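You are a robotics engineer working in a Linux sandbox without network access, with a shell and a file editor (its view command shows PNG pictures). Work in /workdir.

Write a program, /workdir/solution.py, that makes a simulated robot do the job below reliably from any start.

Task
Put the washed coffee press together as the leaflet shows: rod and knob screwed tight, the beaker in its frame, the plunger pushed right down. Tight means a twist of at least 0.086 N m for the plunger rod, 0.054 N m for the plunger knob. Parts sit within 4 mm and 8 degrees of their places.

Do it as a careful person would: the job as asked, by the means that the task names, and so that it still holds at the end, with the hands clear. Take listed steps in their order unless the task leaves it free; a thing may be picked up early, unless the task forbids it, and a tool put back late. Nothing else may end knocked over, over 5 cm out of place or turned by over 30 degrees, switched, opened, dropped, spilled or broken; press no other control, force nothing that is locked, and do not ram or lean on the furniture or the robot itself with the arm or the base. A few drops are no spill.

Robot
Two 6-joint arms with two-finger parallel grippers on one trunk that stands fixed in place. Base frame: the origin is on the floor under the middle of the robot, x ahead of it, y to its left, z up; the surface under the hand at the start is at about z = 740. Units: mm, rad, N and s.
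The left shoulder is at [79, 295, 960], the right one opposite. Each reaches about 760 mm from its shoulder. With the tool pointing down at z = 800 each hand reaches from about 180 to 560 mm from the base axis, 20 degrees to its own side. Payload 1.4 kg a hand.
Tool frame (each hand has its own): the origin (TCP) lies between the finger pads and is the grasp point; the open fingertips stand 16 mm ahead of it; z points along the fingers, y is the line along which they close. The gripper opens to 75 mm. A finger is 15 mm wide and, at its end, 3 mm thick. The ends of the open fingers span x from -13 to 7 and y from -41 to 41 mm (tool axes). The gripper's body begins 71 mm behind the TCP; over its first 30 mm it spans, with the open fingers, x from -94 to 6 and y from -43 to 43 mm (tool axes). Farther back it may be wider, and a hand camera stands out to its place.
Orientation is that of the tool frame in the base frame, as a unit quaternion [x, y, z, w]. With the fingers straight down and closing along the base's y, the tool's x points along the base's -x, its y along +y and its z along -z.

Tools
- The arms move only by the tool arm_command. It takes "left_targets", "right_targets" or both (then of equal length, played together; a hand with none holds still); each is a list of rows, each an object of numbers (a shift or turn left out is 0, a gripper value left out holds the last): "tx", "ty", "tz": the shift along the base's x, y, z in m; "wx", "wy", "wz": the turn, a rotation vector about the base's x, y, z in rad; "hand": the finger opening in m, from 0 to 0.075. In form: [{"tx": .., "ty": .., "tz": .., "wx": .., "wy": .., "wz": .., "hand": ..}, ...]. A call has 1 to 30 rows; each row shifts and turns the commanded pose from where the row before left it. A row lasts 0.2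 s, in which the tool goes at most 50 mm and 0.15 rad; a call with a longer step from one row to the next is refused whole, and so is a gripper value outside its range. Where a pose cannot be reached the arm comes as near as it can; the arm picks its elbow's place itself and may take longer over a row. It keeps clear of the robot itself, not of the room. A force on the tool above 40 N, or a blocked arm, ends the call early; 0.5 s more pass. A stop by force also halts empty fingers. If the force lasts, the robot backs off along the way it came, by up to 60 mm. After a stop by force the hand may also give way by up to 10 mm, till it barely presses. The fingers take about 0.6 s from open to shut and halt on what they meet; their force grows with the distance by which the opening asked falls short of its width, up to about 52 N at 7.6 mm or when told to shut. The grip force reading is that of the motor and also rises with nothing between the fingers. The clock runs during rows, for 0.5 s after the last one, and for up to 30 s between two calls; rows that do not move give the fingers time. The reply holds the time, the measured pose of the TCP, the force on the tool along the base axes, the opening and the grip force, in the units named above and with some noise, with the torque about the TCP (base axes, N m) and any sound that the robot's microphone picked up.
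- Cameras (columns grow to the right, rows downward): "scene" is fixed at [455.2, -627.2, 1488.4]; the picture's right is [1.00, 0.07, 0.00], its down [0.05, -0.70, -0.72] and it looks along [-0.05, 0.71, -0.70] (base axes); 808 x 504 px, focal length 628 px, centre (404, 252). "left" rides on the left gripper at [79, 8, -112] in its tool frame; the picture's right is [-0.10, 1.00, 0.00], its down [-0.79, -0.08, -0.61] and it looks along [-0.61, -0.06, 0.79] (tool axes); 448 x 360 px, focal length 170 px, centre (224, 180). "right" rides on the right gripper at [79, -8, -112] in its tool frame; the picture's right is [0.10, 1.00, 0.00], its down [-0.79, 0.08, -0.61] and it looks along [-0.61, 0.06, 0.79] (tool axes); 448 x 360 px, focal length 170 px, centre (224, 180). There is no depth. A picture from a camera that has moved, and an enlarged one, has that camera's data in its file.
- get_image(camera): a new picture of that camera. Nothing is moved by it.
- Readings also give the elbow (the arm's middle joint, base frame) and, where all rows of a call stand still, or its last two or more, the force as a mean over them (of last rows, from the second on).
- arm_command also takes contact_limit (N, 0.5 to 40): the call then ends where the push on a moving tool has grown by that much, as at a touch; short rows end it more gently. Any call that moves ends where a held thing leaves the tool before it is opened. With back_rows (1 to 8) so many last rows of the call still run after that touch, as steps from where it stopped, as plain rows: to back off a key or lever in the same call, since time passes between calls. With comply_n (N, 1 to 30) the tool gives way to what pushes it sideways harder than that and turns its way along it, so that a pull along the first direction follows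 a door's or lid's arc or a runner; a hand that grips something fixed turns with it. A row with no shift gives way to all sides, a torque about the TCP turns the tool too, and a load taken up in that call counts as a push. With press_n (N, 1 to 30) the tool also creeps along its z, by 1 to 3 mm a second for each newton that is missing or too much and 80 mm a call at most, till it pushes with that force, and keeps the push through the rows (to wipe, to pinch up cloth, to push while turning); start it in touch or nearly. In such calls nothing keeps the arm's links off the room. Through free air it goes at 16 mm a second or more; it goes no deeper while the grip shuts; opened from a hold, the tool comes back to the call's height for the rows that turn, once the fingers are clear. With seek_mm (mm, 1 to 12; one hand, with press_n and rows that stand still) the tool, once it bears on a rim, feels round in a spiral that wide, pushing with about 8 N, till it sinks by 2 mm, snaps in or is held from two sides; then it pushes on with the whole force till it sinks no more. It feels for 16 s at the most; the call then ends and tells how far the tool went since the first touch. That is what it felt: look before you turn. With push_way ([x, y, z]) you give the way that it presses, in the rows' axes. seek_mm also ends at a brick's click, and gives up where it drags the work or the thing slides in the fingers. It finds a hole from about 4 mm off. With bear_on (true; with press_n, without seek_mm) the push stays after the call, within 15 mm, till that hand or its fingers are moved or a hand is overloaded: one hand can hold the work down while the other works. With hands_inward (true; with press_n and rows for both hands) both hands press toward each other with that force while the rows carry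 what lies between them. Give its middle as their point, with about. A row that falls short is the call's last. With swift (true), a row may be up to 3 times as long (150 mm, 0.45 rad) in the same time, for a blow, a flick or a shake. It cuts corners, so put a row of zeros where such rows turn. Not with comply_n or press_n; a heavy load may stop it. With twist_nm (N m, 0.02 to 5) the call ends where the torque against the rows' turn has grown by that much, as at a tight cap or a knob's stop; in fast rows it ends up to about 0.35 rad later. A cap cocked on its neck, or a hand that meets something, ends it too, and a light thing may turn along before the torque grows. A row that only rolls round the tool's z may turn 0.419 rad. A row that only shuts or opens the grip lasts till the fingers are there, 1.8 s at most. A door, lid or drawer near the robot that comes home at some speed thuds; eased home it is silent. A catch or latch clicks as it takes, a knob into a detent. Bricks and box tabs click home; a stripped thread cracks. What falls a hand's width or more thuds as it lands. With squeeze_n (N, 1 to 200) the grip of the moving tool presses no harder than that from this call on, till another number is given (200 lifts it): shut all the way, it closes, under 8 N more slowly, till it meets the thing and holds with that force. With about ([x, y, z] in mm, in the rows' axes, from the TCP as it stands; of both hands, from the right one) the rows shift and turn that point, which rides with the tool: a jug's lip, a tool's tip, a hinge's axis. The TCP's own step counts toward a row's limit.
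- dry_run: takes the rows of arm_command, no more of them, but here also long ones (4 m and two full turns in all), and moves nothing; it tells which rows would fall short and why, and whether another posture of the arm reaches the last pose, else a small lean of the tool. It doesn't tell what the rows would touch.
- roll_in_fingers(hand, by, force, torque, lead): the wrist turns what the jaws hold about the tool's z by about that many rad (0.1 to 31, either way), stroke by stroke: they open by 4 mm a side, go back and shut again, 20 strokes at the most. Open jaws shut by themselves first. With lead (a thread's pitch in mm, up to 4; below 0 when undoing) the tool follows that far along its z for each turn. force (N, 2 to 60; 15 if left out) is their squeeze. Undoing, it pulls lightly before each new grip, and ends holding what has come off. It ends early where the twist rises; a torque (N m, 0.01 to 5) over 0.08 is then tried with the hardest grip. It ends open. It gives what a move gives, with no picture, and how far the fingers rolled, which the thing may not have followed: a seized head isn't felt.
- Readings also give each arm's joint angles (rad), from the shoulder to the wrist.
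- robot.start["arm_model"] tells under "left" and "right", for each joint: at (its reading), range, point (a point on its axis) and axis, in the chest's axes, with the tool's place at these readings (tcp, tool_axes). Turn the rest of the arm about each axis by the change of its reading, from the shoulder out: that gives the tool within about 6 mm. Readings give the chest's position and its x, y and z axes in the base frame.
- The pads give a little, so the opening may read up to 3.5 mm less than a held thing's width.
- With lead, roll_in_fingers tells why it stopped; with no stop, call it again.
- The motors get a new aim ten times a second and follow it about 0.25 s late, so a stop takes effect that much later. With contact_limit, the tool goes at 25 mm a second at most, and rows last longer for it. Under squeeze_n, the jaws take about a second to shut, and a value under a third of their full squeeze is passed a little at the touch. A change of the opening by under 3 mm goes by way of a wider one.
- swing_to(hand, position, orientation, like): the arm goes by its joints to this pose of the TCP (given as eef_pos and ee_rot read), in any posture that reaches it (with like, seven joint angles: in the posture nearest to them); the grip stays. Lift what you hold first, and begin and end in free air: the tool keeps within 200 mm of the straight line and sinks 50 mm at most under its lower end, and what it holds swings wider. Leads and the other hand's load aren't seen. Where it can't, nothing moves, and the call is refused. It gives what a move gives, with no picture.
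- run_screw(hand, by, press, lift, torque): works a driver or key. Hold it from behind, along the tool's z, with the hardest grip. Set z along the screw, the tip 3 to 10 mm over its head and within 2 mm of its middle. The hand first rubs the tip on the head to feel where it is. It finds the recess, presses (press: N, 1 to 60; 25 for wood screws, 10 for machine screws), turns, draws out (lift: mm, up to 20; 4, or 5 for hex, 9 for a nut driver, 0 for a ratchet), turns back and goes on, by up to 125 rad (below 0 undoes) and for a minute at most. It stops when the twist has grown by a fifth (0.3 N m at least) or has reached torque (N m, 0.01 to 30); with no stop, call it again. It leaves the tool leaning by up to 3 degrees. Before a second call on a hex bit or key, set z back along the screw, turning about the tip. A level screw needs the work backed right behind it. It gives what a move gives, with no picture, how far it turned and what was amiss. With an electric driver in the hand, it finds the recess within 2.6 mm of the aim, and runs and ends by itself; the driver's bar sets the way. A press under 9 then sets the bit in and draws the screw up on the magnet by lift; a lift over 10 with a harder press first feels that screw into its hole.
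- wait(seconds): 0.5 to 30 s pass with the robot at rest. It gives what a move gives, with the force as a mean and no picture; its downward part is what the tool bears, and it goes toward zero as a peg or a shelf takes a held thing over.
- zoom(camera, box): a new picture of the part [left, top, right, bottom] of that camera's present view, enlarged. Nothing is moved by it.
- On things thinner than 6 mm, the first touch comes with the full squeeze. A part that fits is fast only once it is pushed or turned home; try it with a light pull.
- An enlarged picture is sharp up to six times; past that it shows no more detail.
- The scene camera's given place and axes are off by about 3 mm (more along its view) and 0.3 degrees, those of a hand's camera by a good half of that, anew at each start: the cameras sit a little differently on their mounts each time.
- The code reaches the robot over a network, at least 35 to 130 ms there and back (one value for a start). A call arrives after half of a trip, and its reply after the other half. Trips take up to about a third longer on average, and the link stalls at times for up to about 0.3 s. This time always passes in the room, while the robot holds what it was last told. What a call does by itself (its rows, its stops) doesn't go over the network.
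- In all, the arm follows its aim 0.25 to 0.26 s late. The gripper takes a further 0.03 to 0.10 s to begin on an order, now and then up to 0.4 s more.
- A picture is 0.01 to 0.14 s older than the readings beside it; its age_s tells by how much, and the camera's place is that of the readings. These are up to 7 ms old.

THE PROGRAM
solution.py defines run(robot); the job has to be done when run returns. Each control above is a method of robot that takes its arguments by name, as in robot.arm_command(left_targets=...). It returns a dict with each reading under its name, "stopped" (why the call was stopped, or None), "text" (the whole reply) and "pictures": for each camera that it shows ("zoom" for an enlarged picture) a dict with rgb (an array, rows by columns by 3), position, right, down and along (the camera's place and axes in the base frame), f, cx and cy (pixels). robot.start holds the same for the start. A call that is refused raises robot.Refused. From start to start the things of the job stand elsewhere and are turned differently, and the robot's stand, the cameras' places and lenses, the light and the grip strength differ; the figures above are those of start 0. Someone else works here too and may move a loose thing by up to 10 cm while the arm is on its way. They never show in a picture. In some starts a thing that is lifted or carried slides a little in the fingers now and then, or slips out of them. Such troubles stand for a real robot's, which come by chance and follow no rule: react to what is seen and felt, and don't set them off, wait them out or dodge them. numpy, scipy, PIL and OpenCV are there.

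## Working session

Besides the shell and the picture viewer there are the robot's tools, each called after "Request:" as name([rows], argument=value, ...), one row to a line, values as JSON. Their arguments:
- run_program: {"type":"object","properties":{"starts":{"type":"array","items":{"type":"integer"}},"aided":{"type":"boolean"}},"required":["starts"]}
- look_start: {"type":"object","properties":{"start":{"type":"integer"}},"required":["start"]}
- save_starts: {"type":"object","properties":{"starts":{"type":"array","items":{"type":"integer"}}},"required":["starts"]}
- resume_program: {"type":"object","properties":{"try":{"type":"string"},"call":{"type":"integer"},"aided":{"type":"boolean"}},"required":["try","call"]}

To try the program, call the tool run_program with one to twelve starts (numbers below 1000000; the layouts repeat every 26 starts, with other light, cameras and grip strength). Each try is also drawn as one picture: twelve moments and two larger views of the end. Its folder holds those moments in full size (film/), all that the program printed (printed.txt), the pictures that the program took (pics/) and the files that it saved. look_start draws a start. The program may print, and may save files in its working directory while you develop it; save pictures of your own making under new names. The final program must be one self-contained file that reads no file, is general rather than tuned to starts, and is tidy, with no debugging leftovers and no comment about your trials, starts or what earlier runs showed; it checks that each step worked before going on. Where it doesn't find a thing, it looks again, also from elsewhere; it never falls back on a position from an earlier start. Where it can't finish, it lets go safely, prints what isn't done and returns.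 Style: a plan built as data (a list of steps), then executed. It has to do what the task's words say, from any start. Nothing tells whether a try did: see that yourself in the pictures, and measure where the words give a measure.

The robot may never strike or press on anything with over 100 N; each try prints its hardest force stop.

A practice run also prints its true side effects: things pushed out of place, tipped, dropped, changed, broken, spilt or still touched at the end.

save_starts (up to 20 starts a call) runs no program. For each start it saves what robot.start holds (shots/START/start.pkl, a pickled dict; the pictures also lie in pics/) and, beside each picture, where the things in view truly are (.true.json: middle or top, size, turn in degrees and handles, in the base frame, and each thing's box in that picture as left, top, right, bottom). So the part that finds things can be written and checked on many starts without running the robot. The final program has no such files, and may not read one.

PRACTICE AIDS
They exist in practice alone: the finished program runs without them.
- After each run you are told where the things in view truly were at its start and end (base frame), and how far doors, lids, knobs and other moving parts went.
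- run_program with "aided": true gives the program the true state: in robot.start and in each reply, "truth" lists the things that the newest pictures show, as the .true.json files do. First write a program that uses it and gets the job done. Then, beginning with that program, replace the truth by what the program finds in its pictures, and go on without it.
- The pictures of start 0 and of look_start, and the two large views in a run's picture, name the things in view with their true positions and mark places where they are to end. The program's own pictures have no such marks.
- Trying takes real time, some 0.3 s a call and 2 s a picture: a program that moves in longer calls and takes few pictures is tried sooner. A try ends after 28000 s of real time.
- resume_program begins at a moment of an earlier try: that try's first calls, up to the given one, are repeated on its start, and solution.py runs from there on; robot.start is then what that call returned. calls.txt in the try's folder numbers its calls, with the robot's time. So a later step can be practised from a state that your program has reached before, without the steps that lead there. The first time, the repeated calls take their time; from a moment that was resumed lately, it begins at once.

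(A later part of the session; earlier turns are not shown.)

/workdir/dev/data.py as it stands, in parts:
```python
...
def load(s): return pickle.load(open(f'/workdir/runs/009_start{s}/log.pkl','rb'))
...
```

View /tmp/m271.png

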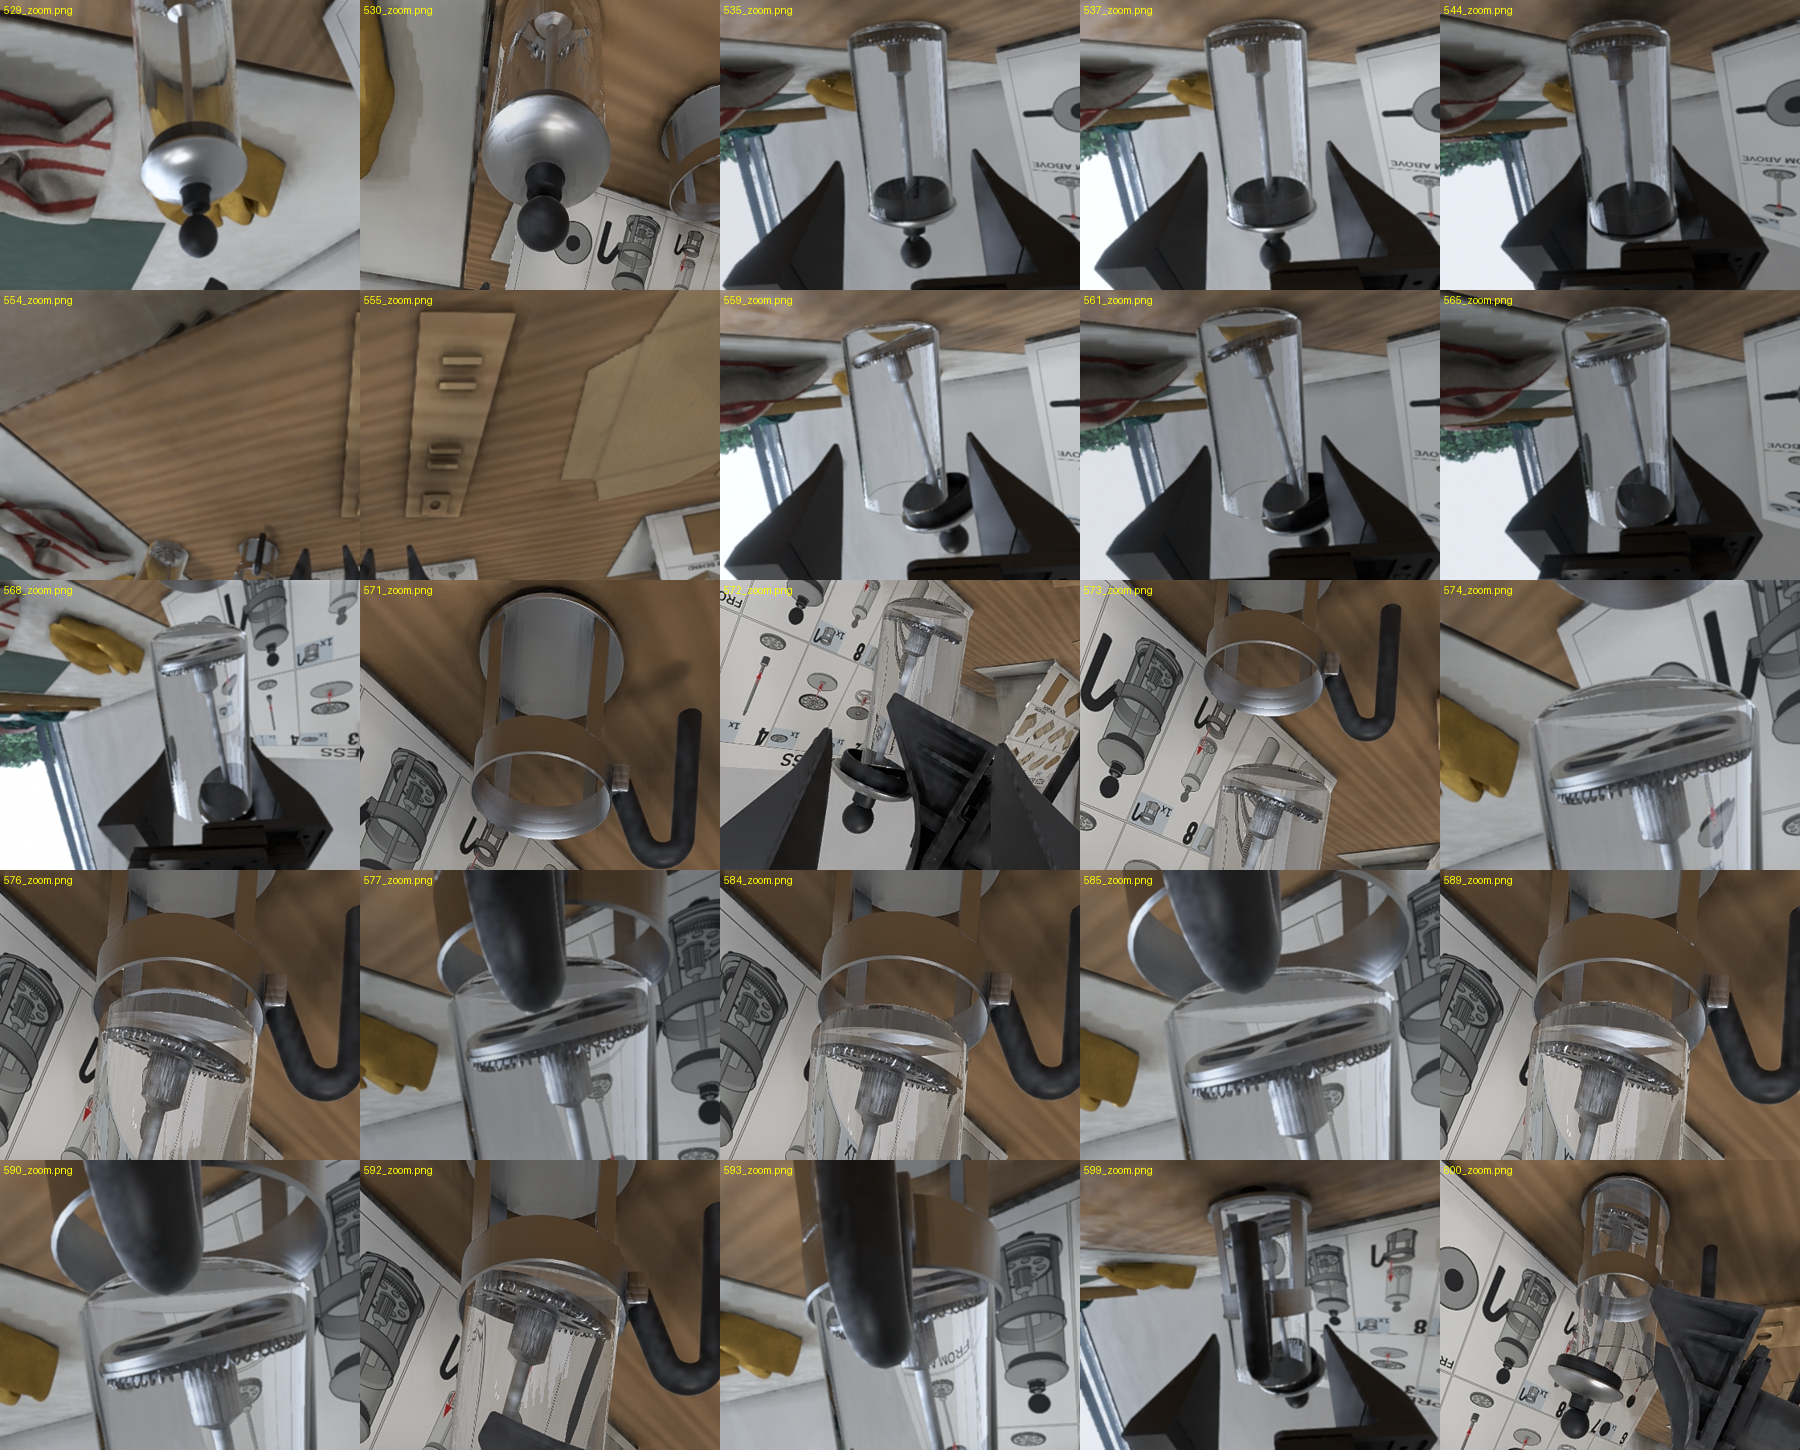

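```bash
cd /workdir; cat src/e_arm.py
```

```text
# ---------------------------------------------------------------- moving an arm

OPEN = 75.0
# For each joint: N m a rad of lead, rad of friction a N m of load, and the deviation of its play.
STIFFNESS = np.array([80, 80, 80, 10, 10, 10])
GEAR_FRICTION = np.array([0, 1.9, 1.9, 0, 0, 0]) / 1000
PLAY = np.array([2.5, 2, 2, 2.5, 2.5, 4]) / 1000
# The corner of the fingers' ends that is lowest in a leaning hand, in the tool's frame.
FINGERTIP = np.array([5, 0, 16])
# Balls that cover an arm: (link, x, y, z, radius) in a link's frame, (x, y, z, radius) in the tool's.
LINK_BALLS = ((1, 0, 0, 100, 45), (1, 0, 0, 180, 45), (1, 0, 0, 264, 55), (2, -60, 0, 60, 45), (2, -60, 0, 130, 36),
              (2, -60, 0, 190, 36), (2, -60, 0, 245, 38), (3, -65, 0, 73, 44), (4, 0, 0, 0, 38))
HAND_BALLS = ((-44, 0, -125, 35), (-15, 24, -86, 27), (-15, -24, -86, 27), (-72, 24, -86, 27), (-72, -24, -86, 27),
              (30, 0, -135, 14), (58, 0, -132, 14), (84, 0, -124, 25))
FINGER_BALLS = ((0, 2, 11, 6), (-4, 4, 0, 10), (-10, 7, -17, 15), (-13, 11, -38, 18), (-38, 11, -36, 18),
                (-14, 13, -56, 18), (-45, 13, -56, 18), (-74, 13, -56, 18))


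class Arm:
    """One arm: where its tool truly is, and how to move it in spite of soft, sticking joints."""

    def __init__(self, robot, side, belief):
        self.robot, self.side, self.belief = robot, side, belief
        self.outward = 1 if side == "left" else -1
        self.base = np.array(robot.start["chest position"]) + [60, 300 * self.outward, 0.2]
        self.offset = belief.add(np.full(6, 0.03))
        self.gain = belief.add(np.full(6, 0.015))
        self.sag = belief.add([1e-5, 0.002, 0.002, 0.008, 0.008, 1e-5], [0, 0.001, 0.001, 0.008, 0.008, 0])
        self.play = belief.add(PLAY)
        self.mount = belief.add(spread(1.8, 1.8, 0.003))
        # How far an aim must lead each joint, forth and back, to keep it moving and to break it loose.
        self.drag = np.array([[8, 7.5, 4.5, 17, 19, 16], [-7, -11.5, -11.5, -20, -18, -16]]) / 1000
        self.kick = np.array([[14, 27, 22, 21, 20, 20], [14, 32, 28, 21, 20, 20]]) / 1000
        self.other, self.held, self.angles = None, None, None
        self.take(robot.start)
        self.aim = self.angles
        picture = robot.start["pictures"][side]
        self.lens = inv(Posture(self.base, self.angles).tool) @ camera_pose(picture)
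        self.focal, self.size = picture["f"], np.array(picture["rgb"].shape[1::-1])
        self.tone = wood_tone(picture["rgb"])

    def take(self, reply):
        """Takes the readings of a reply; the tool's position refines the rounded joint angles."""
        angles = np.delete(reply[self.side + "_joint angles"], 2) - [0, 0, 0, 0, np.pi / 2, 0]
        angles = angles * np.where([1, 0, 0, 0, 1, 1], -self.outward, 1)
        posture = Posture(self.base, angles)
        jacobian = posture.jacobian(posture.tool[:3, 3])[:3]
        miss = reply[self.side + "_eef_pos"] - posture.tool[:3, 3]
        self.note(angles + np.linalg.solve(jacobian.T @ jacobian + 300 ** 2 * np.eye(6), jacobian.T @ miss))
        self.opening, self.twist = reply[self.side + "_opening"], reply[self.side + "_moment"][2]

    def note(self, angles):
        if self.angles is not None:
            travel = abs(angles - self.angles).max()
            self.belief.fade(self.play, np.exp(-travel / 0.1 - 0.05 * min(1, travel / 0.005)), PLAY)
        self.angles, self.torque = angles, Posture(self.base, angles).weight()

    # ---- the true pose

    def terms(self, angles, torque):
        """The errors of the joint readings: each is a block of the belief times a factor."""
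        return (self.offset, 1), (self.play, 1), (self.gain, angles - [0, .4, 1.6, .8, 0, 0]), (self.sag, torque)

    def error(self, angles, torque):
        return sum(self.belief.mean[index] * factor for index, factor in self.terms(angles, torque))

    @property
    def true_angles(self):
        return self.angles + self.error(self.angles, self.torque)

    @property
    def posture(self):
        return Posture(self.base, self.true_angles)

    @property
    def tool(self):
        return self.posture.tool

    @property
    def eye(self):
        return self.tool @ moved(self.lens, self.belief.mean[self.mount])

    @property
    def home(self):
        """True joint angles at which the arm is out of the way, and holds its load upright."""
        tilt = np.clip(np.arccos(-self.held.local[2, 2]) if self.held else 0, 0.35, 1.3)
        return solve(self.base, pointing([230 + 175 * np.sin(tilt), 300 * self.outward, 1030], 0, tilt))

    def jacobian(self, point, of_camera=False):
        """How a point on the hand, or one fixed to its camera, moves with the belief."""
        result, posture = np.zeros((6, len(self.belief.mean))), self.posture
        for index, factor in self.terms(self.angles, self.torque):
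            result[:, index] = posture.jacobian(point) * factor
        if of_camera:
            axes = posture.tool[:3, :3]
            result[:, self.mount] = np.block([[axes, np.cross(axes.T, point - self.eye[:3, 3]).T], [0 * axes, axes]])
        return result

    def reading_for(self, true_angles):
        angles = true_angles - self.error(self.angles, self.torque)
        for _ in range(2):
            angles = true_angles - self.error(angles, Posture(self.base, angles).weight())
        return angles

    def solve(self, tool, margin=0.0):
        """True joint angles for a tool pose, or None where the joints cannot give it."""
        angles = solve(self.base, tool)
        if angles is None:
            return None
        reading = angles - self.belief.mean[self.offset]
        return angles if np.all((reading > LOWEST + margin) & (reading < HIGHEST - margin)) else None

    def balls(self, true_angles, opening):
        """Balls (x, y, z, radius) that cover the links and the hand, and others that cover the fingers."""
        posture = Posture(self.base, true_angles)
        links = [(*apply(posture.frames[link], centre), radius) for link, *centre, radius in LINK_BALLS]
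        hand, fingers = np.array(HAND_BALLS, float), np.array(FINGER_BALLS) + [0, opening / 2, 0, 0]
        fingers = np.vstack([fingers, fingers * [1, -1, 1, 1]])
        for balls in (hand, fingers):
            balls[:, :3] = apply(posture.tool, balls[:, :3])
        return np.vstack([links, hand]), fingers, posture.tool

    # ---- commands

    def command(self, rows, **options):
        """Plays rows and takes the readings of both arms, since the one at rest creeps."""
        short = False
        for first in range(0, len(rows), 30):
            reply = self.robot.arm_command(**{self.side + "_targets": rows[first:first + 30]}, **options)
            self.take(reply)
            self.other.take(reply)
            short |= "out of reach" in reply["text"]
            if reply["stopped"]:
                self.anchor()
                raise Trouble(f"the {self.side} arm {reply['stopped']}")
        if short:
            self.anchor()

    def send(self, aims, swift=False):
        """Leads the motors through joint aims, a row or more for each."""
        rows, last = [], Posture(self.base, self.aim).tool
        for aim in aims:
            whole = difference(Posture(self.base, aim).tool, last)
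            count = int(max(norm(whole[:3]) / 45, norm(whole[3:]) / 0.14) / (3 if swift else 1)) + 1
            for between in np.linspace(self.aim, aim, count + 1)[1:]:
                pose = Posture(self.base, between).tool
                step = difference(pose, last) / [1000, 1000, 1000, 1, 1, 1]
                rows.append(dict(zip(("tx", "ty", "tz", "wx", "wy", "wz"), step.tolist())))
                last = pose
            self.aim = aim
        self.command(rows, swift=swift)

    def grip(self, opening, force=200):
        """Sets the fingers and waits for them."""
        self.command([{"hand": opening / 1000}] + [{"tx": 0.0}] * (0 if opening else 2), squeeze_n=force)

    def bearing(self, angles, push=0.0):
        """How far the aims must lie from the joints to bear the load and to push down with a force."""
        posture = Posture(self.base, angles)
        weight = 9.81 * sum(shape.mass for shape, _ in self.held.stack) if self.held else 0
        return posture.jacobian(posture.tool[:3, 3])[2] * (weight - push) / 1000 / STIFFNESS

    def rest(self, push=0.0):
        """Aims that leave the joints where they are."""
        return self.angles + self.drag.mean(0) + self.bearing(self.angles, push)

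    def leads(self, path, push=0.0):
        """Aims for a path of true joint angles; each leads its joint by its friction, which grows with its load."""
        aims, last, lead = [], self.angles, self.drag.mean(0)
        for angles, force in zip(map(self.reading_for, path), np.broadcast_to(push, len(path))):
            step, last = angles - last, angles
            forth, back = self.drag + np.outer([1, -1], GEAR_FRICTION * abs(Posture(self.base, angles).weight()))
            lead = np.where(step > 2e-4, forth, np.where(step < -2e-4, back, lead))
            aims.append(angles + lead + self.bearing(angles, force))
        return aims

    def follow(self, path, push=0.0, touch=False, swift=False):
        """Goes through true joint angles and comes to rest at the last.

        Unless it is meant to touch, it learns from what it fell short, or finds that something is in the way.
        """
        aims, end, run = self.leads(path, push), self.reading_for(path[-1]), np.zeros(6)
        for step in np.diff([self.true_angles, *path], axis=0):
            run = np.where(run * step < 0, 0, run) + step
        self.send(aims + [aims[-1]] * 2 + [end + self.drag.mean(0) + self.bearing(end, np.max(push))], swift)
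        if touch:
            return
        if norm(difference(Posture(self.base, path[-1]).tool, self.tool)[:3]) > 18:
            self.anchor()
            raise Trouble(f"something is in the way of the {self.side} arm")
        miss = np.clip(end - self.angles, -0.02, 0.02) * (abs(run) > 0.015)
        self.drag += miss * (0.15 + 0.3 * np.array([run > 0, run < 0]))

    def line(self, start, goal, pace=12.0):
        """True joint angles along the straight line between two tool poses, or None out of reach."""
        step = difference(goal, start)
        count = int(max(norm(step[:3]) / pace, norm(step[3:]) / 0.1)) + 2
        path = [self.solve(moved(start, step * share), -0.06) for share in np.linspace(0, 1, count + 1)[1:]]
        return None if any(angles is None for angles in path) else path

    def swing(self, tool, centre):
        """How far to the left of the way from the shoulder to centre a tool pose heads."""
        return (heading(tool) - np.arctan2(*(centre - self.base)[1::-1]) + np.pi) % (2 * np.pi) - np.pi

    def swung(self, tool, centre, swing):
        """A tool pose turned to a swing, about the upright through centre."""
        return spun(tool, centre, Z * (swing - self.swing(tool, centre)))

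    def arc(self, tool, centre, *swings, pace=0.22):
        """True joint angles that take a tool pose from the present swing through others, as far as they reach."""
        ends = [self.swing(self.tool, centre), *swings]
        path = [self.solve(self.swung(tool, centre, swing), -0.06) for first, last in zip(ends, ends[1:])
                for swing in np.linspace(first, last, int(abs(last - first) / pace) + 3)[1:]]
        return [angles for angles in path if angles is not None] or [self.true_angles]

    def glide(self, goal, pace=12.0, push=0.0, touch=False):
        """Goes straight to a tool pose; a downward push sets in on the way."""
        path = self.line(self.tool, goal, pace)
        if path is None:
            raise Trouble(f"the {self.side} arm cannot reach its goal")
        self.follow(path, np.linspace(0, push, len(path)), touch)

    def anchor(self):
        """Gives the aims anew as a pose, since rows only ever shift them."""
        self.aim = self.rest()
        pose = Posture(self.base, self.aim).tool
        with suppress(self.robot.Refused):
            self.take(self.robot.swing_to(hand=self.side, position=pose[:3, 3].tolist(),
                                          orientation=Rotation.from_matrix(pose[:3, :3]).as_quat().tolist()))

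    def nudge(self, step):
        """Turns joints by a few mrad with one short pulse, and learns how hard they stick."""
        before, way = self.angles, np.sign(step) * (abs(step) > 3e-4)
        index = (way < 0).astype(int), np.arange(6)
        size = np.minimum(abs(step), 0.012)
        self.send([self.rest() + way * (self.kick[index] + size / 0.35), self.rest()])
        short = size - (self.angles - before) * way
        self.kick[index] += abs(way) * np.clip(1.5 * short, -0.005, 0.004)

    def trim(self, point, goal, free, tolerance):
        """Brings a point of the hand onto the line through goal along free, chiefly with the wrist."""
        local, across = apply(inv(self.tool), point), np.eye(3) - np.outer(free, free) / (free @ free)
        for _ in range(6):
            point = apply(self.tool, local)
            miss = across @ (goal - point)
            if norm(miss) < tolerance:
                return
            ease = np.array([0, 0, .08, 1, 1, 0])
            jacobian = across @ self.posture.jacobian(point)[:3] * ease
            self.nudge(ease * np.linalg.solve(jacobian.T @ jacobian + np.eye(6), jacobian.T @ miss))

    def reach(self, goal, tolerance=1.5):
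        """Glides to a tool pose and works off what the joints fell short."""
        for again in range(4):
            self.glide(goal)
            miss = goal[:3, 3] - self.tool[:3, 3]
            if abs(miss @ goal[:3, 2]) < tolerance and norm(miss) < 5:
                break
            if again and norm(miss) > 9:
                raise Trouble(f"the {self.side} arm falls short of its goal")
        self.trim(self.tool[:3, 3], goal[:3, 3], goal[:3, 2], tolerance / 2)

    def descend(self, point, depth):
        """Takes a point of the hand down by the shoulder alone; the other joints stick, which keeps the way true."""
        shoulder = np.eye(6)[1] / -self.posture.jacobian(point)[2, 1]
        self.follow([self.true_angles + shoulder * down for down in np.linspace(0, depth, 9)[1:]], touch=True)

    def wiggle(self, centre, push):
        """Twists the tool to and fro about the upright through centre while it pushes down."""
        now = self.swing(self.tool, centre)
        self.follow(self.arc(self.tool, centre, now + 0.3, now - 0.3, now, pace=0.11), push, touch=True)
```

```bash
cd /workdir; cat src/g_plan.py; cat src/b_shapes.py
```

```text
# ---------------------------------------------------------------- choosing poses and ways

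def gap_to_columns(balls, columns):
    """The least clearance between balls (x, y, z, radius) and upright cylinders (x, y, radius, top)."""
    if not len(columns) or not len(balls):
        return np.inf
    out = norm(balls[:, None, :2] - columns[:, :2], axis=2) - columns[:, 2]
    up = balls[:, 2:3] - columns[:, 3]
    return (np.hypot(np.maximum(out, 0), np.maximum(up, 0)) + np.minimum(np.maximum(out, up), 0) - balls[:, 3:]).min()


def gap_to_trunk(balls):
    """The least clearance from the robot's beam, its shoulders and its mast."""
    x, y, z, radius = balls.T
    gaps = np.array([np.maximum(x - 157, z - 880), np.maximum(x - 125, z - 1030), np.hypot(x, y) - 100])
    return (gaps - radius).min()


def lifted(tool, height, back=0.0):
    """A tool pose raised, and drawn back against its heading."""
    return frame(Z * height - back * np.cross(tool[:3, 1], Z)) @ tool


class Planner(Scene):
    """Finds poses and ways that keep the arms clear of the things and of each other."""

    def gauge(self, arm, opening, touching=(), load=None, alone=False, sink=0.0):
        """A function that gives an arm's least clearance at true joint angles.

        The fingers and the load (a thing and its pose in the hand) may meet the things in touching, and then
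        the table and the fixtures too, but for those that rise beside a fallen thing. With alone, the other arm is
        taken to be out of the way; with sink, to be about to come down that far.
        """
        others = [column for thing in self.standing(touching) for column in thing.columns()]
        staying = [thing for thing in touching if not thing.holder and not (load and thing is load[0])]
        near = [column for thing in staying for column in thing.columns()]
        handles = [column for thing in self.standing() for column in thing.handle_columns()]
        floor = min((thing.foot[2] + 4 for thing in staying if thing.fallen), default=np.inf)
        beside = [(x, y, radius - 14, top) for x, y, radius, top in self.fixtures if top > floor]
        loose = others + (beside if touching else self.fixtures)
        for_links, for_fingers = np.array(others + near + handles + self.fixtures), np.array(loose + handles)
        for_load = np.array(loose + [column for thing in self.standing(touching) for column in thing.handle_columns()])
        other = arm.other
        facing = np.vstack(other.balls(other.home if alone else other.true_angles, other.opening)[:2])
        if other.held and not alone:
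            facing = np.vstack([facing, other.held.balls(other.held.pose)])
        if sink:
            facing = np.vstack([facing, facing - [0, 0, sink, 0]])
        carried = np.zeros((0, 4))
        if load:
            thing, pose = load
            carried = np.vstack([thing.balls(pose @ frame(-Z * drop)) for drop in {0, GRIPS[thing.name].slack}])

        def gap(angles):
            links, fingers, tool = arm.balls(angles, opening)
            cargo = np.c_[apply(tool, carried[:, :3]), carried[:, 3]]
            both = np.vstack([links, fingers, cargo])
            low = links if touching else both
            apart = norm(both[:, None, :3] - facing[:, :3], axis=2) - both[:, 3:] - facing[:, 3]
            return min(gap_to_columns(links, for_links), gap_to_columns(fingers, for_fingers),
                       gap_to_columns(cargo, for_load), gap_to_trunk(both[6:]),
                       (low[:, 2] - low[:, 3]).min() - TABLE, apart.min() - 10)
        return gap

    @staticmethod
    def strain(angles):
        """How awkward joint angles are."""
        return (0.3 * angles[5] ** 2 + angles[4] ** 2 + 10 * max(0, 1.15 - angles[2]) ** 2
                + 4 * max(0, abs(angles[3]) - 1.15) ** 2)

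    def stance(self, arm, tool, centre, gap, shifts, headings=()):
        """The best turn of a tool pose about the upright through centre, as (cost, pose); no pose if none fits.

        The pose must also fit when it is lifted and drawn back by each of the shifts, and have one of the headings,
        if there are any.
        """
        best, poses = (np.inf, None), [spun(tool, centre, Z * (yaw - heading(tool))) for yaw in headings]
        for pose in poses or [arm.swung(tool, centre, swing) for swing in np.linspace(-1.5, 1.5, 21)]:
            path = [arm.solve(lifted(pose, *shift), 0.05) for shift in [(0, 0), *shifts]]
            if any(angles is None for angles in path) or max(map(self.strain, path)) > best[0]:
                continue
            room = min(map(gap, path))
            cost = max(map(self.strain, path)) + 12 / max(room, 1)
            if room > 3 and cost < best[0]:
                best = cost, pose
        return best

    @staticmethod
    def sweep(arm, tool, centre, gap, swing):
        """The swings, leftmost and rightmost, to which a tool pose can turn from a swing and keep clear."""
        ends = []
        for step in (0.2, -0.2):
            end = swing
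            while abs(end + step) < 1.65:
                angles = arm.solve(arm.swung(tool, centre, end + step), 0.06)
                if angles is None or angles[2] < 0.8 or gap(angles) < 8:
                    break
                end += step
            ends.append(end)
        return ends

    @staticmethod
    def raised(arm, pose, height):
        """The pose lifted to a height, and drawn towards the shoulder as far as it must be to be reached."""
        pose = lifted(pose, max(0, height - pose[2, 3]))
        inward = unit((arm.base - pose[:3, 3]) * [1, 1, 0])
        for shift in range(0, 200, 10):
            for lean in (0, 0.15, 0.3):
                nearer = moved(pose, np.r_[inward * shift, np.cross(Z, inward) * lean * (shift > 0)])
                if arm.solve(nearer, 0.03) is not None:
                    return nearer
        return pose

    @staticmethod
    def exits(arm, angles, gap):
        """The three roomiest short ways, as true joint angles, that lead out of a tight place."""
        found, height = [], Posture(arm.base, angles).tool[2, 3]
        for step in product((-.5, -.25, 0, .25, .5), *[(-.2, 0, .2)] * 3, [0], [0]):
            way = np.linspace(angles, angles + step, 9)
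            if np.all((way[-1] > LOWEST) & (way[-1] < HIGHEST)) and Posture(arm.base, way[-1]).tool[2, 3] > height - 30:
                rooms = np.array([gap(between) for between in way])
                if rooms.min() > min(rooms[0], 8) - 3:
                    found.append((min(rooms[1:].min(), 20) + min(rooms[-1], 60) / 3 - 5 * norm(step), list(way)))
        return [way for _, way in sorted(found, key=lambda option: -option[0])[:3]]

    def bridge(self, arm, first, last, gap):
        """True joint angles that lead up, across and down from the first to the last, or None."""
        ends = [Posture(arm.base, angles).tool for angles in (first, last)]
        floor, best = min(gap(first), gap(last), 15) - 4, (8, None)
        for height in (0, 860, 910, 960, 1010, 1060, 1110) if arm.held else (930, 980, 1030, 1080, 1120, 0):
            up, down = (arm.line(pose, self.raised(arm, pose, height), 25) for pose in ends)
            if up is None or down is None:
                continue
            count = int(max(abs(down[-1] - up[-1]) / [.06, .06, .07, .1, .1, .12])) + 2
            across = list(np.linspace(up[-1], down[-1], count + 1)[1:])
            room = min(map(gap, across))
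            if room > best[0] and min(map(gap, up + down)) > floor:
                best = room, up + across + down[-2::-1]
                if room > 35:
                    break
        return best[1]

    def route(self, arm, goal):
        """True joint angles that lead clear of everything to a tool pose, or None."""
        gap = self.gauge(arm, arm.opening, load=arm.held and (arm.held, arm.held.local))
        end = arm.solve(goal, -0.06)
        if end is None:
            return None

        def ends():
            yield [arm.true_angles], [end]
            outs, backs = ([[angles], *self.exits(arm, angles, gap)] for angles in (arm.true_angles, end))
            yield from islice(product(outs, backs), 1, None)

        for out, back in ends():
            between = self.bridge(arm, out[-1], back[-1], gap)
            if between:
                return out[1:] + between + back[::-1]

    def travel(self, arm, goal):
        path = self.route(arm, goal)
        if path is None:
            self.retire(arm.other)
            path = self.route(arm, goal)
        if path is None:
            raise Trouble(f"no free way for the {arm.side} arm")
        arm.follow(path)
        arm.anchor()

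    def retire(self, arm):
        """Takes an arm back to its own side."""
        if abs(arm.true_angles - arm.home).max() > 0.15:
            path = self.route(arm, Posture(arm.base, arm.home).tool)
            if path is None:
                raise Trouble(f"no free way back for the {arm.side} arm")
            arm.follow(path)

    def lookout(self, arm, points, things, across=None, tilts=(0.55, 0.75, 0.95, 1.15, 1.3)):
        """A tool pose from which an arm's camera sees points on the things, if it can be at right angles to across."""
        centre, other = points.mean(0), arm.other
        gap, back = self.gauge(arm, arm.opening, sink=45), inv(other.tool)
        solids = [([x, y, 0], [(0, radius, 0, top)]) for thing in self.standing(things) for x, y, radius, top in
                  thing.columns() + thing.handle_columns()]
        radial, best = np.arctan2(*(centre - arm.base)[1::-1]), (np.inf, None)
        for swing, tilt, distance in product(np.linspace(-1.2, 1.2, 13), tilts, (200, 240, 290, 350)):
            axes = pointing(centre, radial + swing, tilt)[:3, :3]
            sight = axes @ unit(Z - 0.1 * X)
            eye = centre - sight * distance
            pose = frame(eye - axes @ arm.lens[:3, 3], axes)
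            angles = arm.solve(pose, 0.05)
            if angles is None:
                continue
            cost = distance / 200 + 0.3 * self.strain(angles) + 4 * (tilt - 0.8) ** 2
            if across is not None:
                cost += 3 * (unit(sight[:2]) @ unit(across[:2])) ** 2
            if cost < best[0]:
                hidden = [hidden_by_hand(other.opening, apply(back, points), apply(back, eye))]
                hidden += [hidden_by_solids(solid, points - origin, eye - origin, 3) for origin, solid in solids]
                room = gap(angles)
                cost += 4 * np.any(hidden, 0).mean() + 15 / max(room, 1)
                if room > 20 and cost < best[0]:
                    best = cost, pose
        if best[1] is None:
            raise Trouble(f"the {arm.side} camera finds no place to look from")
        return best[1]

    def free_places(self, thing):
        """Places among the parts that are roomy, well in from the table's edge and near both arms, the best first."""
        others = self.standing([thing])
        columns = [(x, y, max(radius, 30), top) for other in others for x, y, radius, top in other.columns()]
        columns = np.array(columns + [column for other in others for column in other.handle_columns()] + self.fixtures)
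        table, grid = self.table(), product(range(250, 600, 8), range(-300, 301, 8))
        places = np.array([thing.foot[:2], *(xy for xy in grid if cv2.pointPolygonTest(self.area, xy, True) > -50)])
        inland = np.array([cv2.pointPolygonTest(table, tuple(place), True) for place in places])
        gaps = norm(places[:, None] - columns[:, :2], axis=2) - columns[:, 2]
        crowding = np.maximum(np.where(columns[:, 3] > TABLE + 50, 100, 60) - gaps, 0).max(1)
        reach = np.array([norm(places - arm.base[:2], axis=1) for arm in self.arms]).max(0)
        cost = norm(np.maximum([crowding / 20, (reach - 440) / 30, (65 - inland) / 12], 0), axis=0) ** 2
        cost += 100 * (gaps.min(1) < 42)
        cost[0] -= 0.7
        for _ in range(12):
            place = places[cost.argmin()]
            yield np.r_[place, TABLE]
            cost[norm(places - place, axis=1) < 35] = np.inf


# ---------------------------------------------------------------- the parts

@dataclass
class Shape:
    """A round part, with heights from its foot.

    rings (radius, height) and walls (radius, from, to) are its visible edges; solids (inner radius,
    outer radius, from, to) hide what lies behind them; marks (height, inner radius, outer radius,
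    look, poor share, good share) tell it from other things; rest is its foot's height over the table,
    quality the share of its edges that a picture usually shows.
    """
    radius: float
    height: float
    rest: float = 0.0
    mass: float = 0.02
    quality: float = 0.65
    rings: tuple = ()
    walls: tuple = ()
    solids: tuple = ()
    ball: tuple = ()
    holes: tuple = ()
    marks: tuple = ()


SHAPES = {
    "cross plate": Shape(
        29, 18, rings=((29, 1.8), (29, 0), (24.9, 1.8), (24.9, 0), (9.1, 1.8), (3, 18)), walls=((4, 4, 16.5),),
        solids=((24.9, 29, 0, 1.8), (0, 4, 0, 17)),
        marks=((2, 25.5, 28.3, "grey", .25, .75), (2, 34, 40, "wood", .5, .95), (2, 13, 20, "wood", .25, .6),
               (4, 0, 6, "grey", .3, .8))),
    "mesh disc": Shape(
        30, 1, rest=18, mass=0.01, quality=0.8, rings=((30.1, 0.8), (4.25, 0.8)), solids=((4.25, 30, -2.4, 0.8),),
        marks=((1, 14, 22, "grey", .75, .95), (1, 22, 27, "grey", .6, .95), (1, 35, 41, "wood", .5, .95),
               (1, 6, 20, "lit", .55, .85), (1, 0, 2.5, "wood", -.3, .3))),
    "spring plate": Shape(
        29.5, 4, rest=18, quality=0.6, rings=((9, 3.8), (4.25, 3.8), (28.8, 2.5)), holes=(8, 18, 4.3, 2.3),
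        solids=((4.25, 28, 0, 2.3), (4.25, 9, 0, 3.8)),
        marks=((3, 7, 11, "grey", .5, .9), (3, 24, 27, "grey", .4, .8), (3, 16, 20, "wood", .05, .25),
               (3, 35, 41, "wood", .5, .95))),
    "rod": Shape(
        8, 148, rest=8, mass=0.04, quality=0.48, rings=((8, 0), (8, 16), (3, 139), (2, 148)),
        walls=((8, 1, 15), (3, 26, 137), (2.5, 140, 147)),
        solids=((0, 8, 0, 16), (0, 3, 16, 139), (0, 2.5, 139, 147.5)),
        marks=((17, 0, 6, "grey", .2, .8), (8, 12, 17, "wood", .5, .9), (16, 8, 8, "rim", .1, .6),
               (145, 0, 2, "grey", .1, .7))),
    "lid": Shape(
        35.5, 38, mass=0.04, quality=0.6, rings=((35.5, 13), (29.5, 0.3), (9.2, 36.6)), walls=((9.2, 26, 36),),
        solids=((3.4, 9.2, 20, 36.6), (28, 29.5, 0.3, 13), (3.4, 35.5, 12.5, 13), (3.4, 33.6, 11.8, 13.6),
                (3.4, 28, 13, 18), (3.4, 18, 18, 23)),
        marks=((17, 15, 30, "grey", .45, .8), (13, 41, 47, "wood", .45, .9), (33, 0, 7, "dark", .4, .85),
               (17, 18, 30, "lit", .5, .9))),
    "knob": Shape(
        13.3, 25, mass=0.01, quality=0.73, ball=(13.2, 12), solids=((0, 11, 5, 19), (0, 7, 1, 23)),
        marks=((12, 0, 10, "dark", .5, .9), (12, 0, 10, "grey", .3, .7), (12, 20, 27, "wood", .6, .95),
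               (12, 20, 27, "lit", .6, .95))),
    "frame": Shape(
        37, 73, quality=0.68, rings=((36.8, 73), (34.2, 55.5), (36.8, 5.5)), solids=((34.2, 35, 55.5, 72),),
        marks=((6, 0, 30, "grey", .2, .6), (73, 36.8, 36.8, "rim", .1, .6), (5.5, 36.8, 36.8, "rim", .05, .5))),
    "beaker": Shape(
        33, 118.5, mass=0.1, quality=0.62, rings=((33.1, 118.4), (31.7, 118.6), (32.6, 1)), walls=((33, 5, 112),),
        solids=((31.6, 32.3, 0, 117.5),), marks=((118.5, 32.3, 32.3, "rim", .1, .7),)),
}


def hidden_by_solids(solids, points, eye, margin):
    """Which points have one of the solids, grown by margin, between them and the eye."""
    if not len(solids):
        return np.zeros(len(points), bool)
    inner, outer, low, high = np.array(solids, float).T[:, :, None]
    ray = eye - points
    rise = np.where(abs(ray[:, 2]) < 1e-6, 1e-6, ray[:, 2])
    ends = np.array([(low - margin - points[:, 2]) / rise, (high + margin - points[:, 2]) / rise])
    first, last = np.clip(ends.min(0), 0, 1), np.clip(ends.max(0), 0, 1)
    nearest = np.clip(-(points * ray)[:, :2].sum(1) / np.maximum((ray[:, :2] ** 2).sum(1), 1e-9), first, last)
    radii = norm(points[:, :2] + np.array([first, last, nearest])[..., None] * ray[:, :2], axis=-1)
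    return ((last > first) & (radii[2] < outer + margin) & (radii[:2].max(0) > inner - margin)).any(0)


def hidden_by_hand(opening, points, eye):
    """Which points, in the tool's frame, lie behind the fingers or the gripper's body."""
    half = opening / 2
    blocks = [[(0, 0, 1, 18), (0, 0, -1, 70), (1, 0, 0, 8), (-1, 0, 1.1, 25), (0, -side, 0, 1 - half),
               (0, side, .36, half + 10.5)] for side in (1, -1)]
    blocks.append([(0, 0, 1, -56), (0, 0, -1, 200), (1, 0, 0, 6), (-1, 0, 0, 96), (0, 1, 0, 48), (0, -1, 0, 48)])
    blocks = np.array(blocks)
    room = blocks[..., 3:] - blocks[..., :3] @ points.T
    rate = blocks[..., :3] @ (eye - points).T
    limit = room / np.where(abs(rate) < 1e-9, 1e-9, rate)
    first, last = np.where(rate < 0, limit, 0).max(1), np.where(rate >= 0, limit, 1).min(1)
    return (np.minimum(last, 1) > np.maximum(first, 0)).any(0)
```

```bash
cd /workdir; cat dev/harness.py dev/hooks.py dev/inject.py dev/build.sh; ls runs/057_start271 | head; for n in 535 537 544 554 559 561 565; do python3 -c "
import json;d=json.load(open('runs/057_start271/pics/${n}_zoom.json'));print($n,{k:d[k] for k in d if k in ('position','along','f','cx','cy')})"; done
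```

```text
"""Development wrapper: logs, overlays, checkpoints."""
import sys,pickle,os,traceback,time
import numpy as np,cv2
import press as P
np.set_printoptions(precision=1,suppress=True,linewidth=200)
class Rec:
    def __init__(s,robot): s.r=robot; s.n=0; s.start=robot.start; s.Refused=robot.Refused; s.last=None; s.truth={}; s.clock=0
    def __getattr__(s,name):
        if name.startswith('__'): raise AttributeError(name)
        def f(**k):
            s.n+=1; r=getattr(s.r,name)(**k); s.last=r; s.clock=r.get('clock',s.clock)
            if r.get('truth'): s.truth.update({t['name']:t for t in r['truth']})
            if r.get('stopped'): log('STOP',r['stopped'])
            for l in r['text'].split('\n'):
                if any(w in l for w in('sound','heard','short','thud','click','crack','slid')): log('  TEXT',l[:200])
            return r
        return f
rec=None; views=[]
def log(*a): print(f'[{rec.n if rec else 0}]',*a,file=open('log.txt','a'))
def wrap(cls,name,after=None,before=None):
    f=getattr(cls,name)
    def g(s,*a,**k):
        if before: before(s,*a,**k)
        r=f(s,*a,**k)
        if after: after(r,s,*a,**k)
        return r
    setattr(cls,name,g)
fits=[]
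wrap(P.View,'fit',lambda r,s,*a:fits.append((s,r)))
def draw(view,fit,col):
    if fit is None: return
    for u,w in zip(view.project(fit.points),fit.weights): cv2.circle(view.over,tuple(np.round(u*4).astype(int).tolist()),3,col if w>.4 else (255,0,0),-1,cv2.LINE_AA,2)
def flush():
    while views:
        v=views.pop(); cv2.imwrite(f'v{v.n:04d}.jpg',v.over[...,::-1],[1,92])
def snapped(v,s,arm,box):
    flush(); v.n=rec.n; v.over=v.rgb.copy(); cv2.putText(v.over,f'{rec.n} {arm.side[0]}',(3,14),0,.5,(255,255,0)); views.append(v); cv2.imwrite(f'r{v.n:04d}.png',v.rgb[...,::-1])
    if DUMP:
        robot=s.robot; s.robot=None
        attach(s,None)
        pickle.dump((s,arm.side,dict(rgb=v.rgb,f=v.focal,cx=v.centre[0]+.5,cy=v.centre[1]+.5)),open(f's{v.n:04d}.pkl','wb')); attach(s,robot)
wrap(P.Scene,'snap',snapped); DUMP=True
sur=[0]
wrap(P.Belief,'surprise',lambda r,*a:sur.__setitem__(0,r))
pre={}
def tracked(ok,s,arm,view,t,*a):
    f=max([f for v,f in fits if f],key=lambda f:f.quality,default=None); draw(view,f,(0,255,0) if ok else (0,160,255))
    if not ok or VERBOSE: log(f'   {arm.side[0]} {t.name[:6]}',('ok' if ok else 'NO'),f'q{f.quality:.2f} n{len(f.points)} s{sur[0]:.1f}' if f else '-',f'sd{pre["sd"]:.1f}',t.foot-pre['p'] if ok else '')
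def pretrack(s,arm,view,t,*a): fits.clear(); sur[0]=-1; pre.update(p=t.foot,sd=s.doubt(arm,t)[1])
wrap(P.Scene,'track',tracked,pretrack); VERBOSE=True
def spotted(r,s,arm,view,things,roam=0):
    if things: log('   spot',arm.side[0],[(t.name[:6],*t.foot[:2].round().astype(int).tolist(),round(float(t.merit),1)) for t in r])
wrap(P.Scene,'spot',spotted)
def attach(job,robot):
    job.robot=robot
    for a in job.arms: a.robot=robot
    job.mishaps=(P.Trouble,robot.Refused,np.linalg.LinAlgError) if robot else None
def save(job,i):
    robot=job.robot; attach(job,None); pickle.dump((job,i,rec.n),open(f'step{i}.pkl','wb')); attach(job,robot)
def run(robot,resume=None,stop=99,extra=None):
    global rec
    rec=Rec(robot); first=0
    if resume: job,first,rec.n=pickle.load(open(resume,'rb')); attach(job,rec)
    else: job=P.Job(rec)
    if isinstance(first,str): first=99
    try:
        for i,(_,step,*args) in list(enumerate(P.PLAN))[first:stop]:
            save(job,i); log('STEP',i,_,'t',rec.clock,time.strftime('%H:%M:%S')); why=job.attempt(step,args)
            if why: log('GIVE UP',why); print(f'[{rec.n}] step {i}',why); job.give_up(); flush(); return
        save(job,min(stop,len(P.PLAN))); log('END',rec.clock,time.strftime('%H:%M:%S'))
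        if extra: extra(job)
    except Exception as e: log('FAIL',traceback.format_exc()); print(f'[{rec.n}]',repr(e))
    flush()
from harness import *
import harness as H
from press import *
D=[1,1,1,57,57,57]
wrap(Job,'choose_grasp',lambda r,s,t,*a:log('grasp',t.name,r[0].side,'tilt %.2f'%np.arccos(-r[1][2,2]),r[0].solve(r[1])*57.3))
wrap(Arm,'grip',lambda r,s,o,*a,**k:log('  grip',s.side[0],o,'->',s.opening))
wrap(Arm,'glide',lambda r,s,g,*a,**k:log('  glide',s.side[0],'miss',difference(g,s.tool)*D))
st={}
Arm.support=0
wrap(Arm,'take',lambda r,s,reply:setattr(s,'support',reply[s.side+'_wrist_force'][2]))
wrap(Scene,'lid_drop',lambda r,s,a:log('LID DROP',r,a.opening))
wrap(Arm,'nudge',lambda r,s,d:log('  nudge',(d*1e3)[2:5],((s.angles-st['q'])*1e3)),lambda s,d:st.update(q=s.angles))
wrap(Arm,'descend',lambda r,s,p,d:log('descend %.1f'%d))
wrap(Scene,'refit',lambda r,s,a,v,t:log('   refit',t.name,r,t.foot-st['p']),lambda s,a,v,t:st.update(p=t.foot))
wrap(Arm,'wiggle',lambda r,s,*d:log('wiggle'))
wrap(Planner,'travel',lambda r,s,a,g:log('  travel',a.side[0],g[:3,3],'miss',difference(g,a.tool)*D))
wrap(Job,'watch',lambda r,s,a,t,m,**k:log(' rel',a.held.point(m.entry)-t.point(m.mouth),'lean',lean_between(a.held.axis,t.axis)[:2]*57.3))
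wrap(Job,'align',lambda r,s,*a:log('aligned %.1f'%r))
wrap(Job,'measure',lambda r,s,e,t,*a:log('level',t.name,r,'%.1f'%t.level,t.base.foot[:2]))
wrap(Job,'slide',lambda r,s,a,b,*k:log('slid to %.1f'%(a.held.foot-b.foot)[2],a.support))
_st=Job.stroke
def stroke(s,a,path,p):
    r=_st(a,path,p); log('stroke %.1f twist %.2f'%(abs(path[0]-path[-1])[5],r)); return r
Job.stroke=stroke
wrap(Job,'hangs',lambda r,s,a,b,l:log('hangs',r,a.held.foot-b.foot))
wrap(Job,'relocate',None,lambda s,a,t:log('RELOCATE',t.name))
wrap(Job,'insert',lambda r,s,t,*a,**k:log('inserted'))
last=[]
def tinit(s,*a): Exception.__init__(s,*a); last[:]=[a[0],[f.name for f in traceback.extract_stack()[-12:-1] if f.name not in('g','run','attempt')]]; log('TROUBLE',*last)
Trouble.__init__=tinit
wrap(Job,'recover',None,lambda s:log('RECOVER'))
wrap(Job,'lose_beaker',None,lambda s,a:log('LOSE BEAKER',a.opening))
wrap(Job,'set_down',None,lambda s,a,p,*k:log('SET DOWN',a.held.name,p))
"""Deliberate faults, to exercise the recoveries."""
from harness import *
import press as P
from press import *
once=set()
def first(k):
    if k in once: return False
    once.add(k); log('INJECT',k); return True
def slid(mm):
    f=Job.close_on
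    def g(s,arm,t,pose):
        if t.name=='beaker' and first('slide'):
            f(s,arm,t,lifted(pose,mm))
            if t.holder: s.belief.mean[t.index][:3]+=arm.tool[:3,:3].T@(Z*mm)
        else: f(s,arm,t,pose)
    Job.close_on=g
def not_hanging(name):
    f=Job.hangs
    def g(s,arm,base,level):
        p=base.foot
        if arm.held.name==name and first('hangs'): base.stand(p,6); return False
        return f(s,arm,base,level)
    Job.hangs=g
def lost(name):
    f=Job.align
    def g(s,arm,*a,**k):
        r=f(s,arm,*a,**k)
        if arm.held.name==name and first('lost'+name): raise Trouble('injected')
        return r
    Job.align=g
def slip_out(height=0):
    """After the first lift the fingers loosen, so that the beaker slides until they catch the lid."""
    f=Job.close_on
    def g(s,arm,t,pose):
        f(s,arm,t,pose)
        if t.name=='beaker' and t.holder and first('slipout'):
            if height: arm.glide(lifted(arm.tool,height),6)
            arm.grip(67.5); arm.glide(lifted(arm.tool,55-height),6,touch=True); arm.grip(0,35); log('opening now',arm.opening)
    Job.close_on=g
def slip_first():
    """During the first lift the fingers are loose, so that the beaker stays on the table."""
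    f=Arm.glide
    def g(arm,goal,*a,**k):
        if arm.held and arm.held.name=='beaker' and 'lid' in arm.held.parts and first('slipfirst'):
            arm.grip(67.5); f(arm,goal,*a,**k); arm.grip(0,48); log('opening now',arm.opening)
        else: f(arm,goal,*a,**k)
    Arm.glide=g
cd /workdir/src && cat [a-z]_*.py > /workdir/dev/press.py
calls.txt
film
film.png
pics
printed.txt
solution.py
535 {'position': [396.7, -62.5, 791.5], 'along': [0.6286, -0.7358, 0.252], 'f': 319.8, 'cx': 232.9, 'cy': 231.0}
537 {'position': [409.7, -76.3, 788.4], 'along': [0.6277, -0.7388, 0.2453], 'f': 298.5, 'cx': 231.7, 'cy': 218.0}
544 {'position': [428.7, -98.0, 810.3], 'along': [0.6279, -0.7465, 0.2202], 'f': 239.4, 'cx': 234.8, 'cy': 214.6}
554 {'position': [198.0, 170.5, 1099.8], 'along': [0.7763, -0.1895, -0.6011], 'f': 339.3, 'cx': 408.0, 'cy': 360.0}
559 {'position': [382.4, -75.6, 786.1], 'along': [0.6003, -0.7633, 0.2387], 'f': 312.4, 'cx': 229.0, 'cy': 221.5}
561 {'position': [397.4, -98.5, 790.7], 'along': [0.599, -0.7603, 0.2512], 'f': 278.0, 'cx': 231.2, 'cy': 220.3}
565 {'position': [411.9, -117.5, 810.4], 'along': [0.6037, -0.7665, 0.219], 'f': 231.2, 'cx': 233.8, 'cy': 211.0}
```

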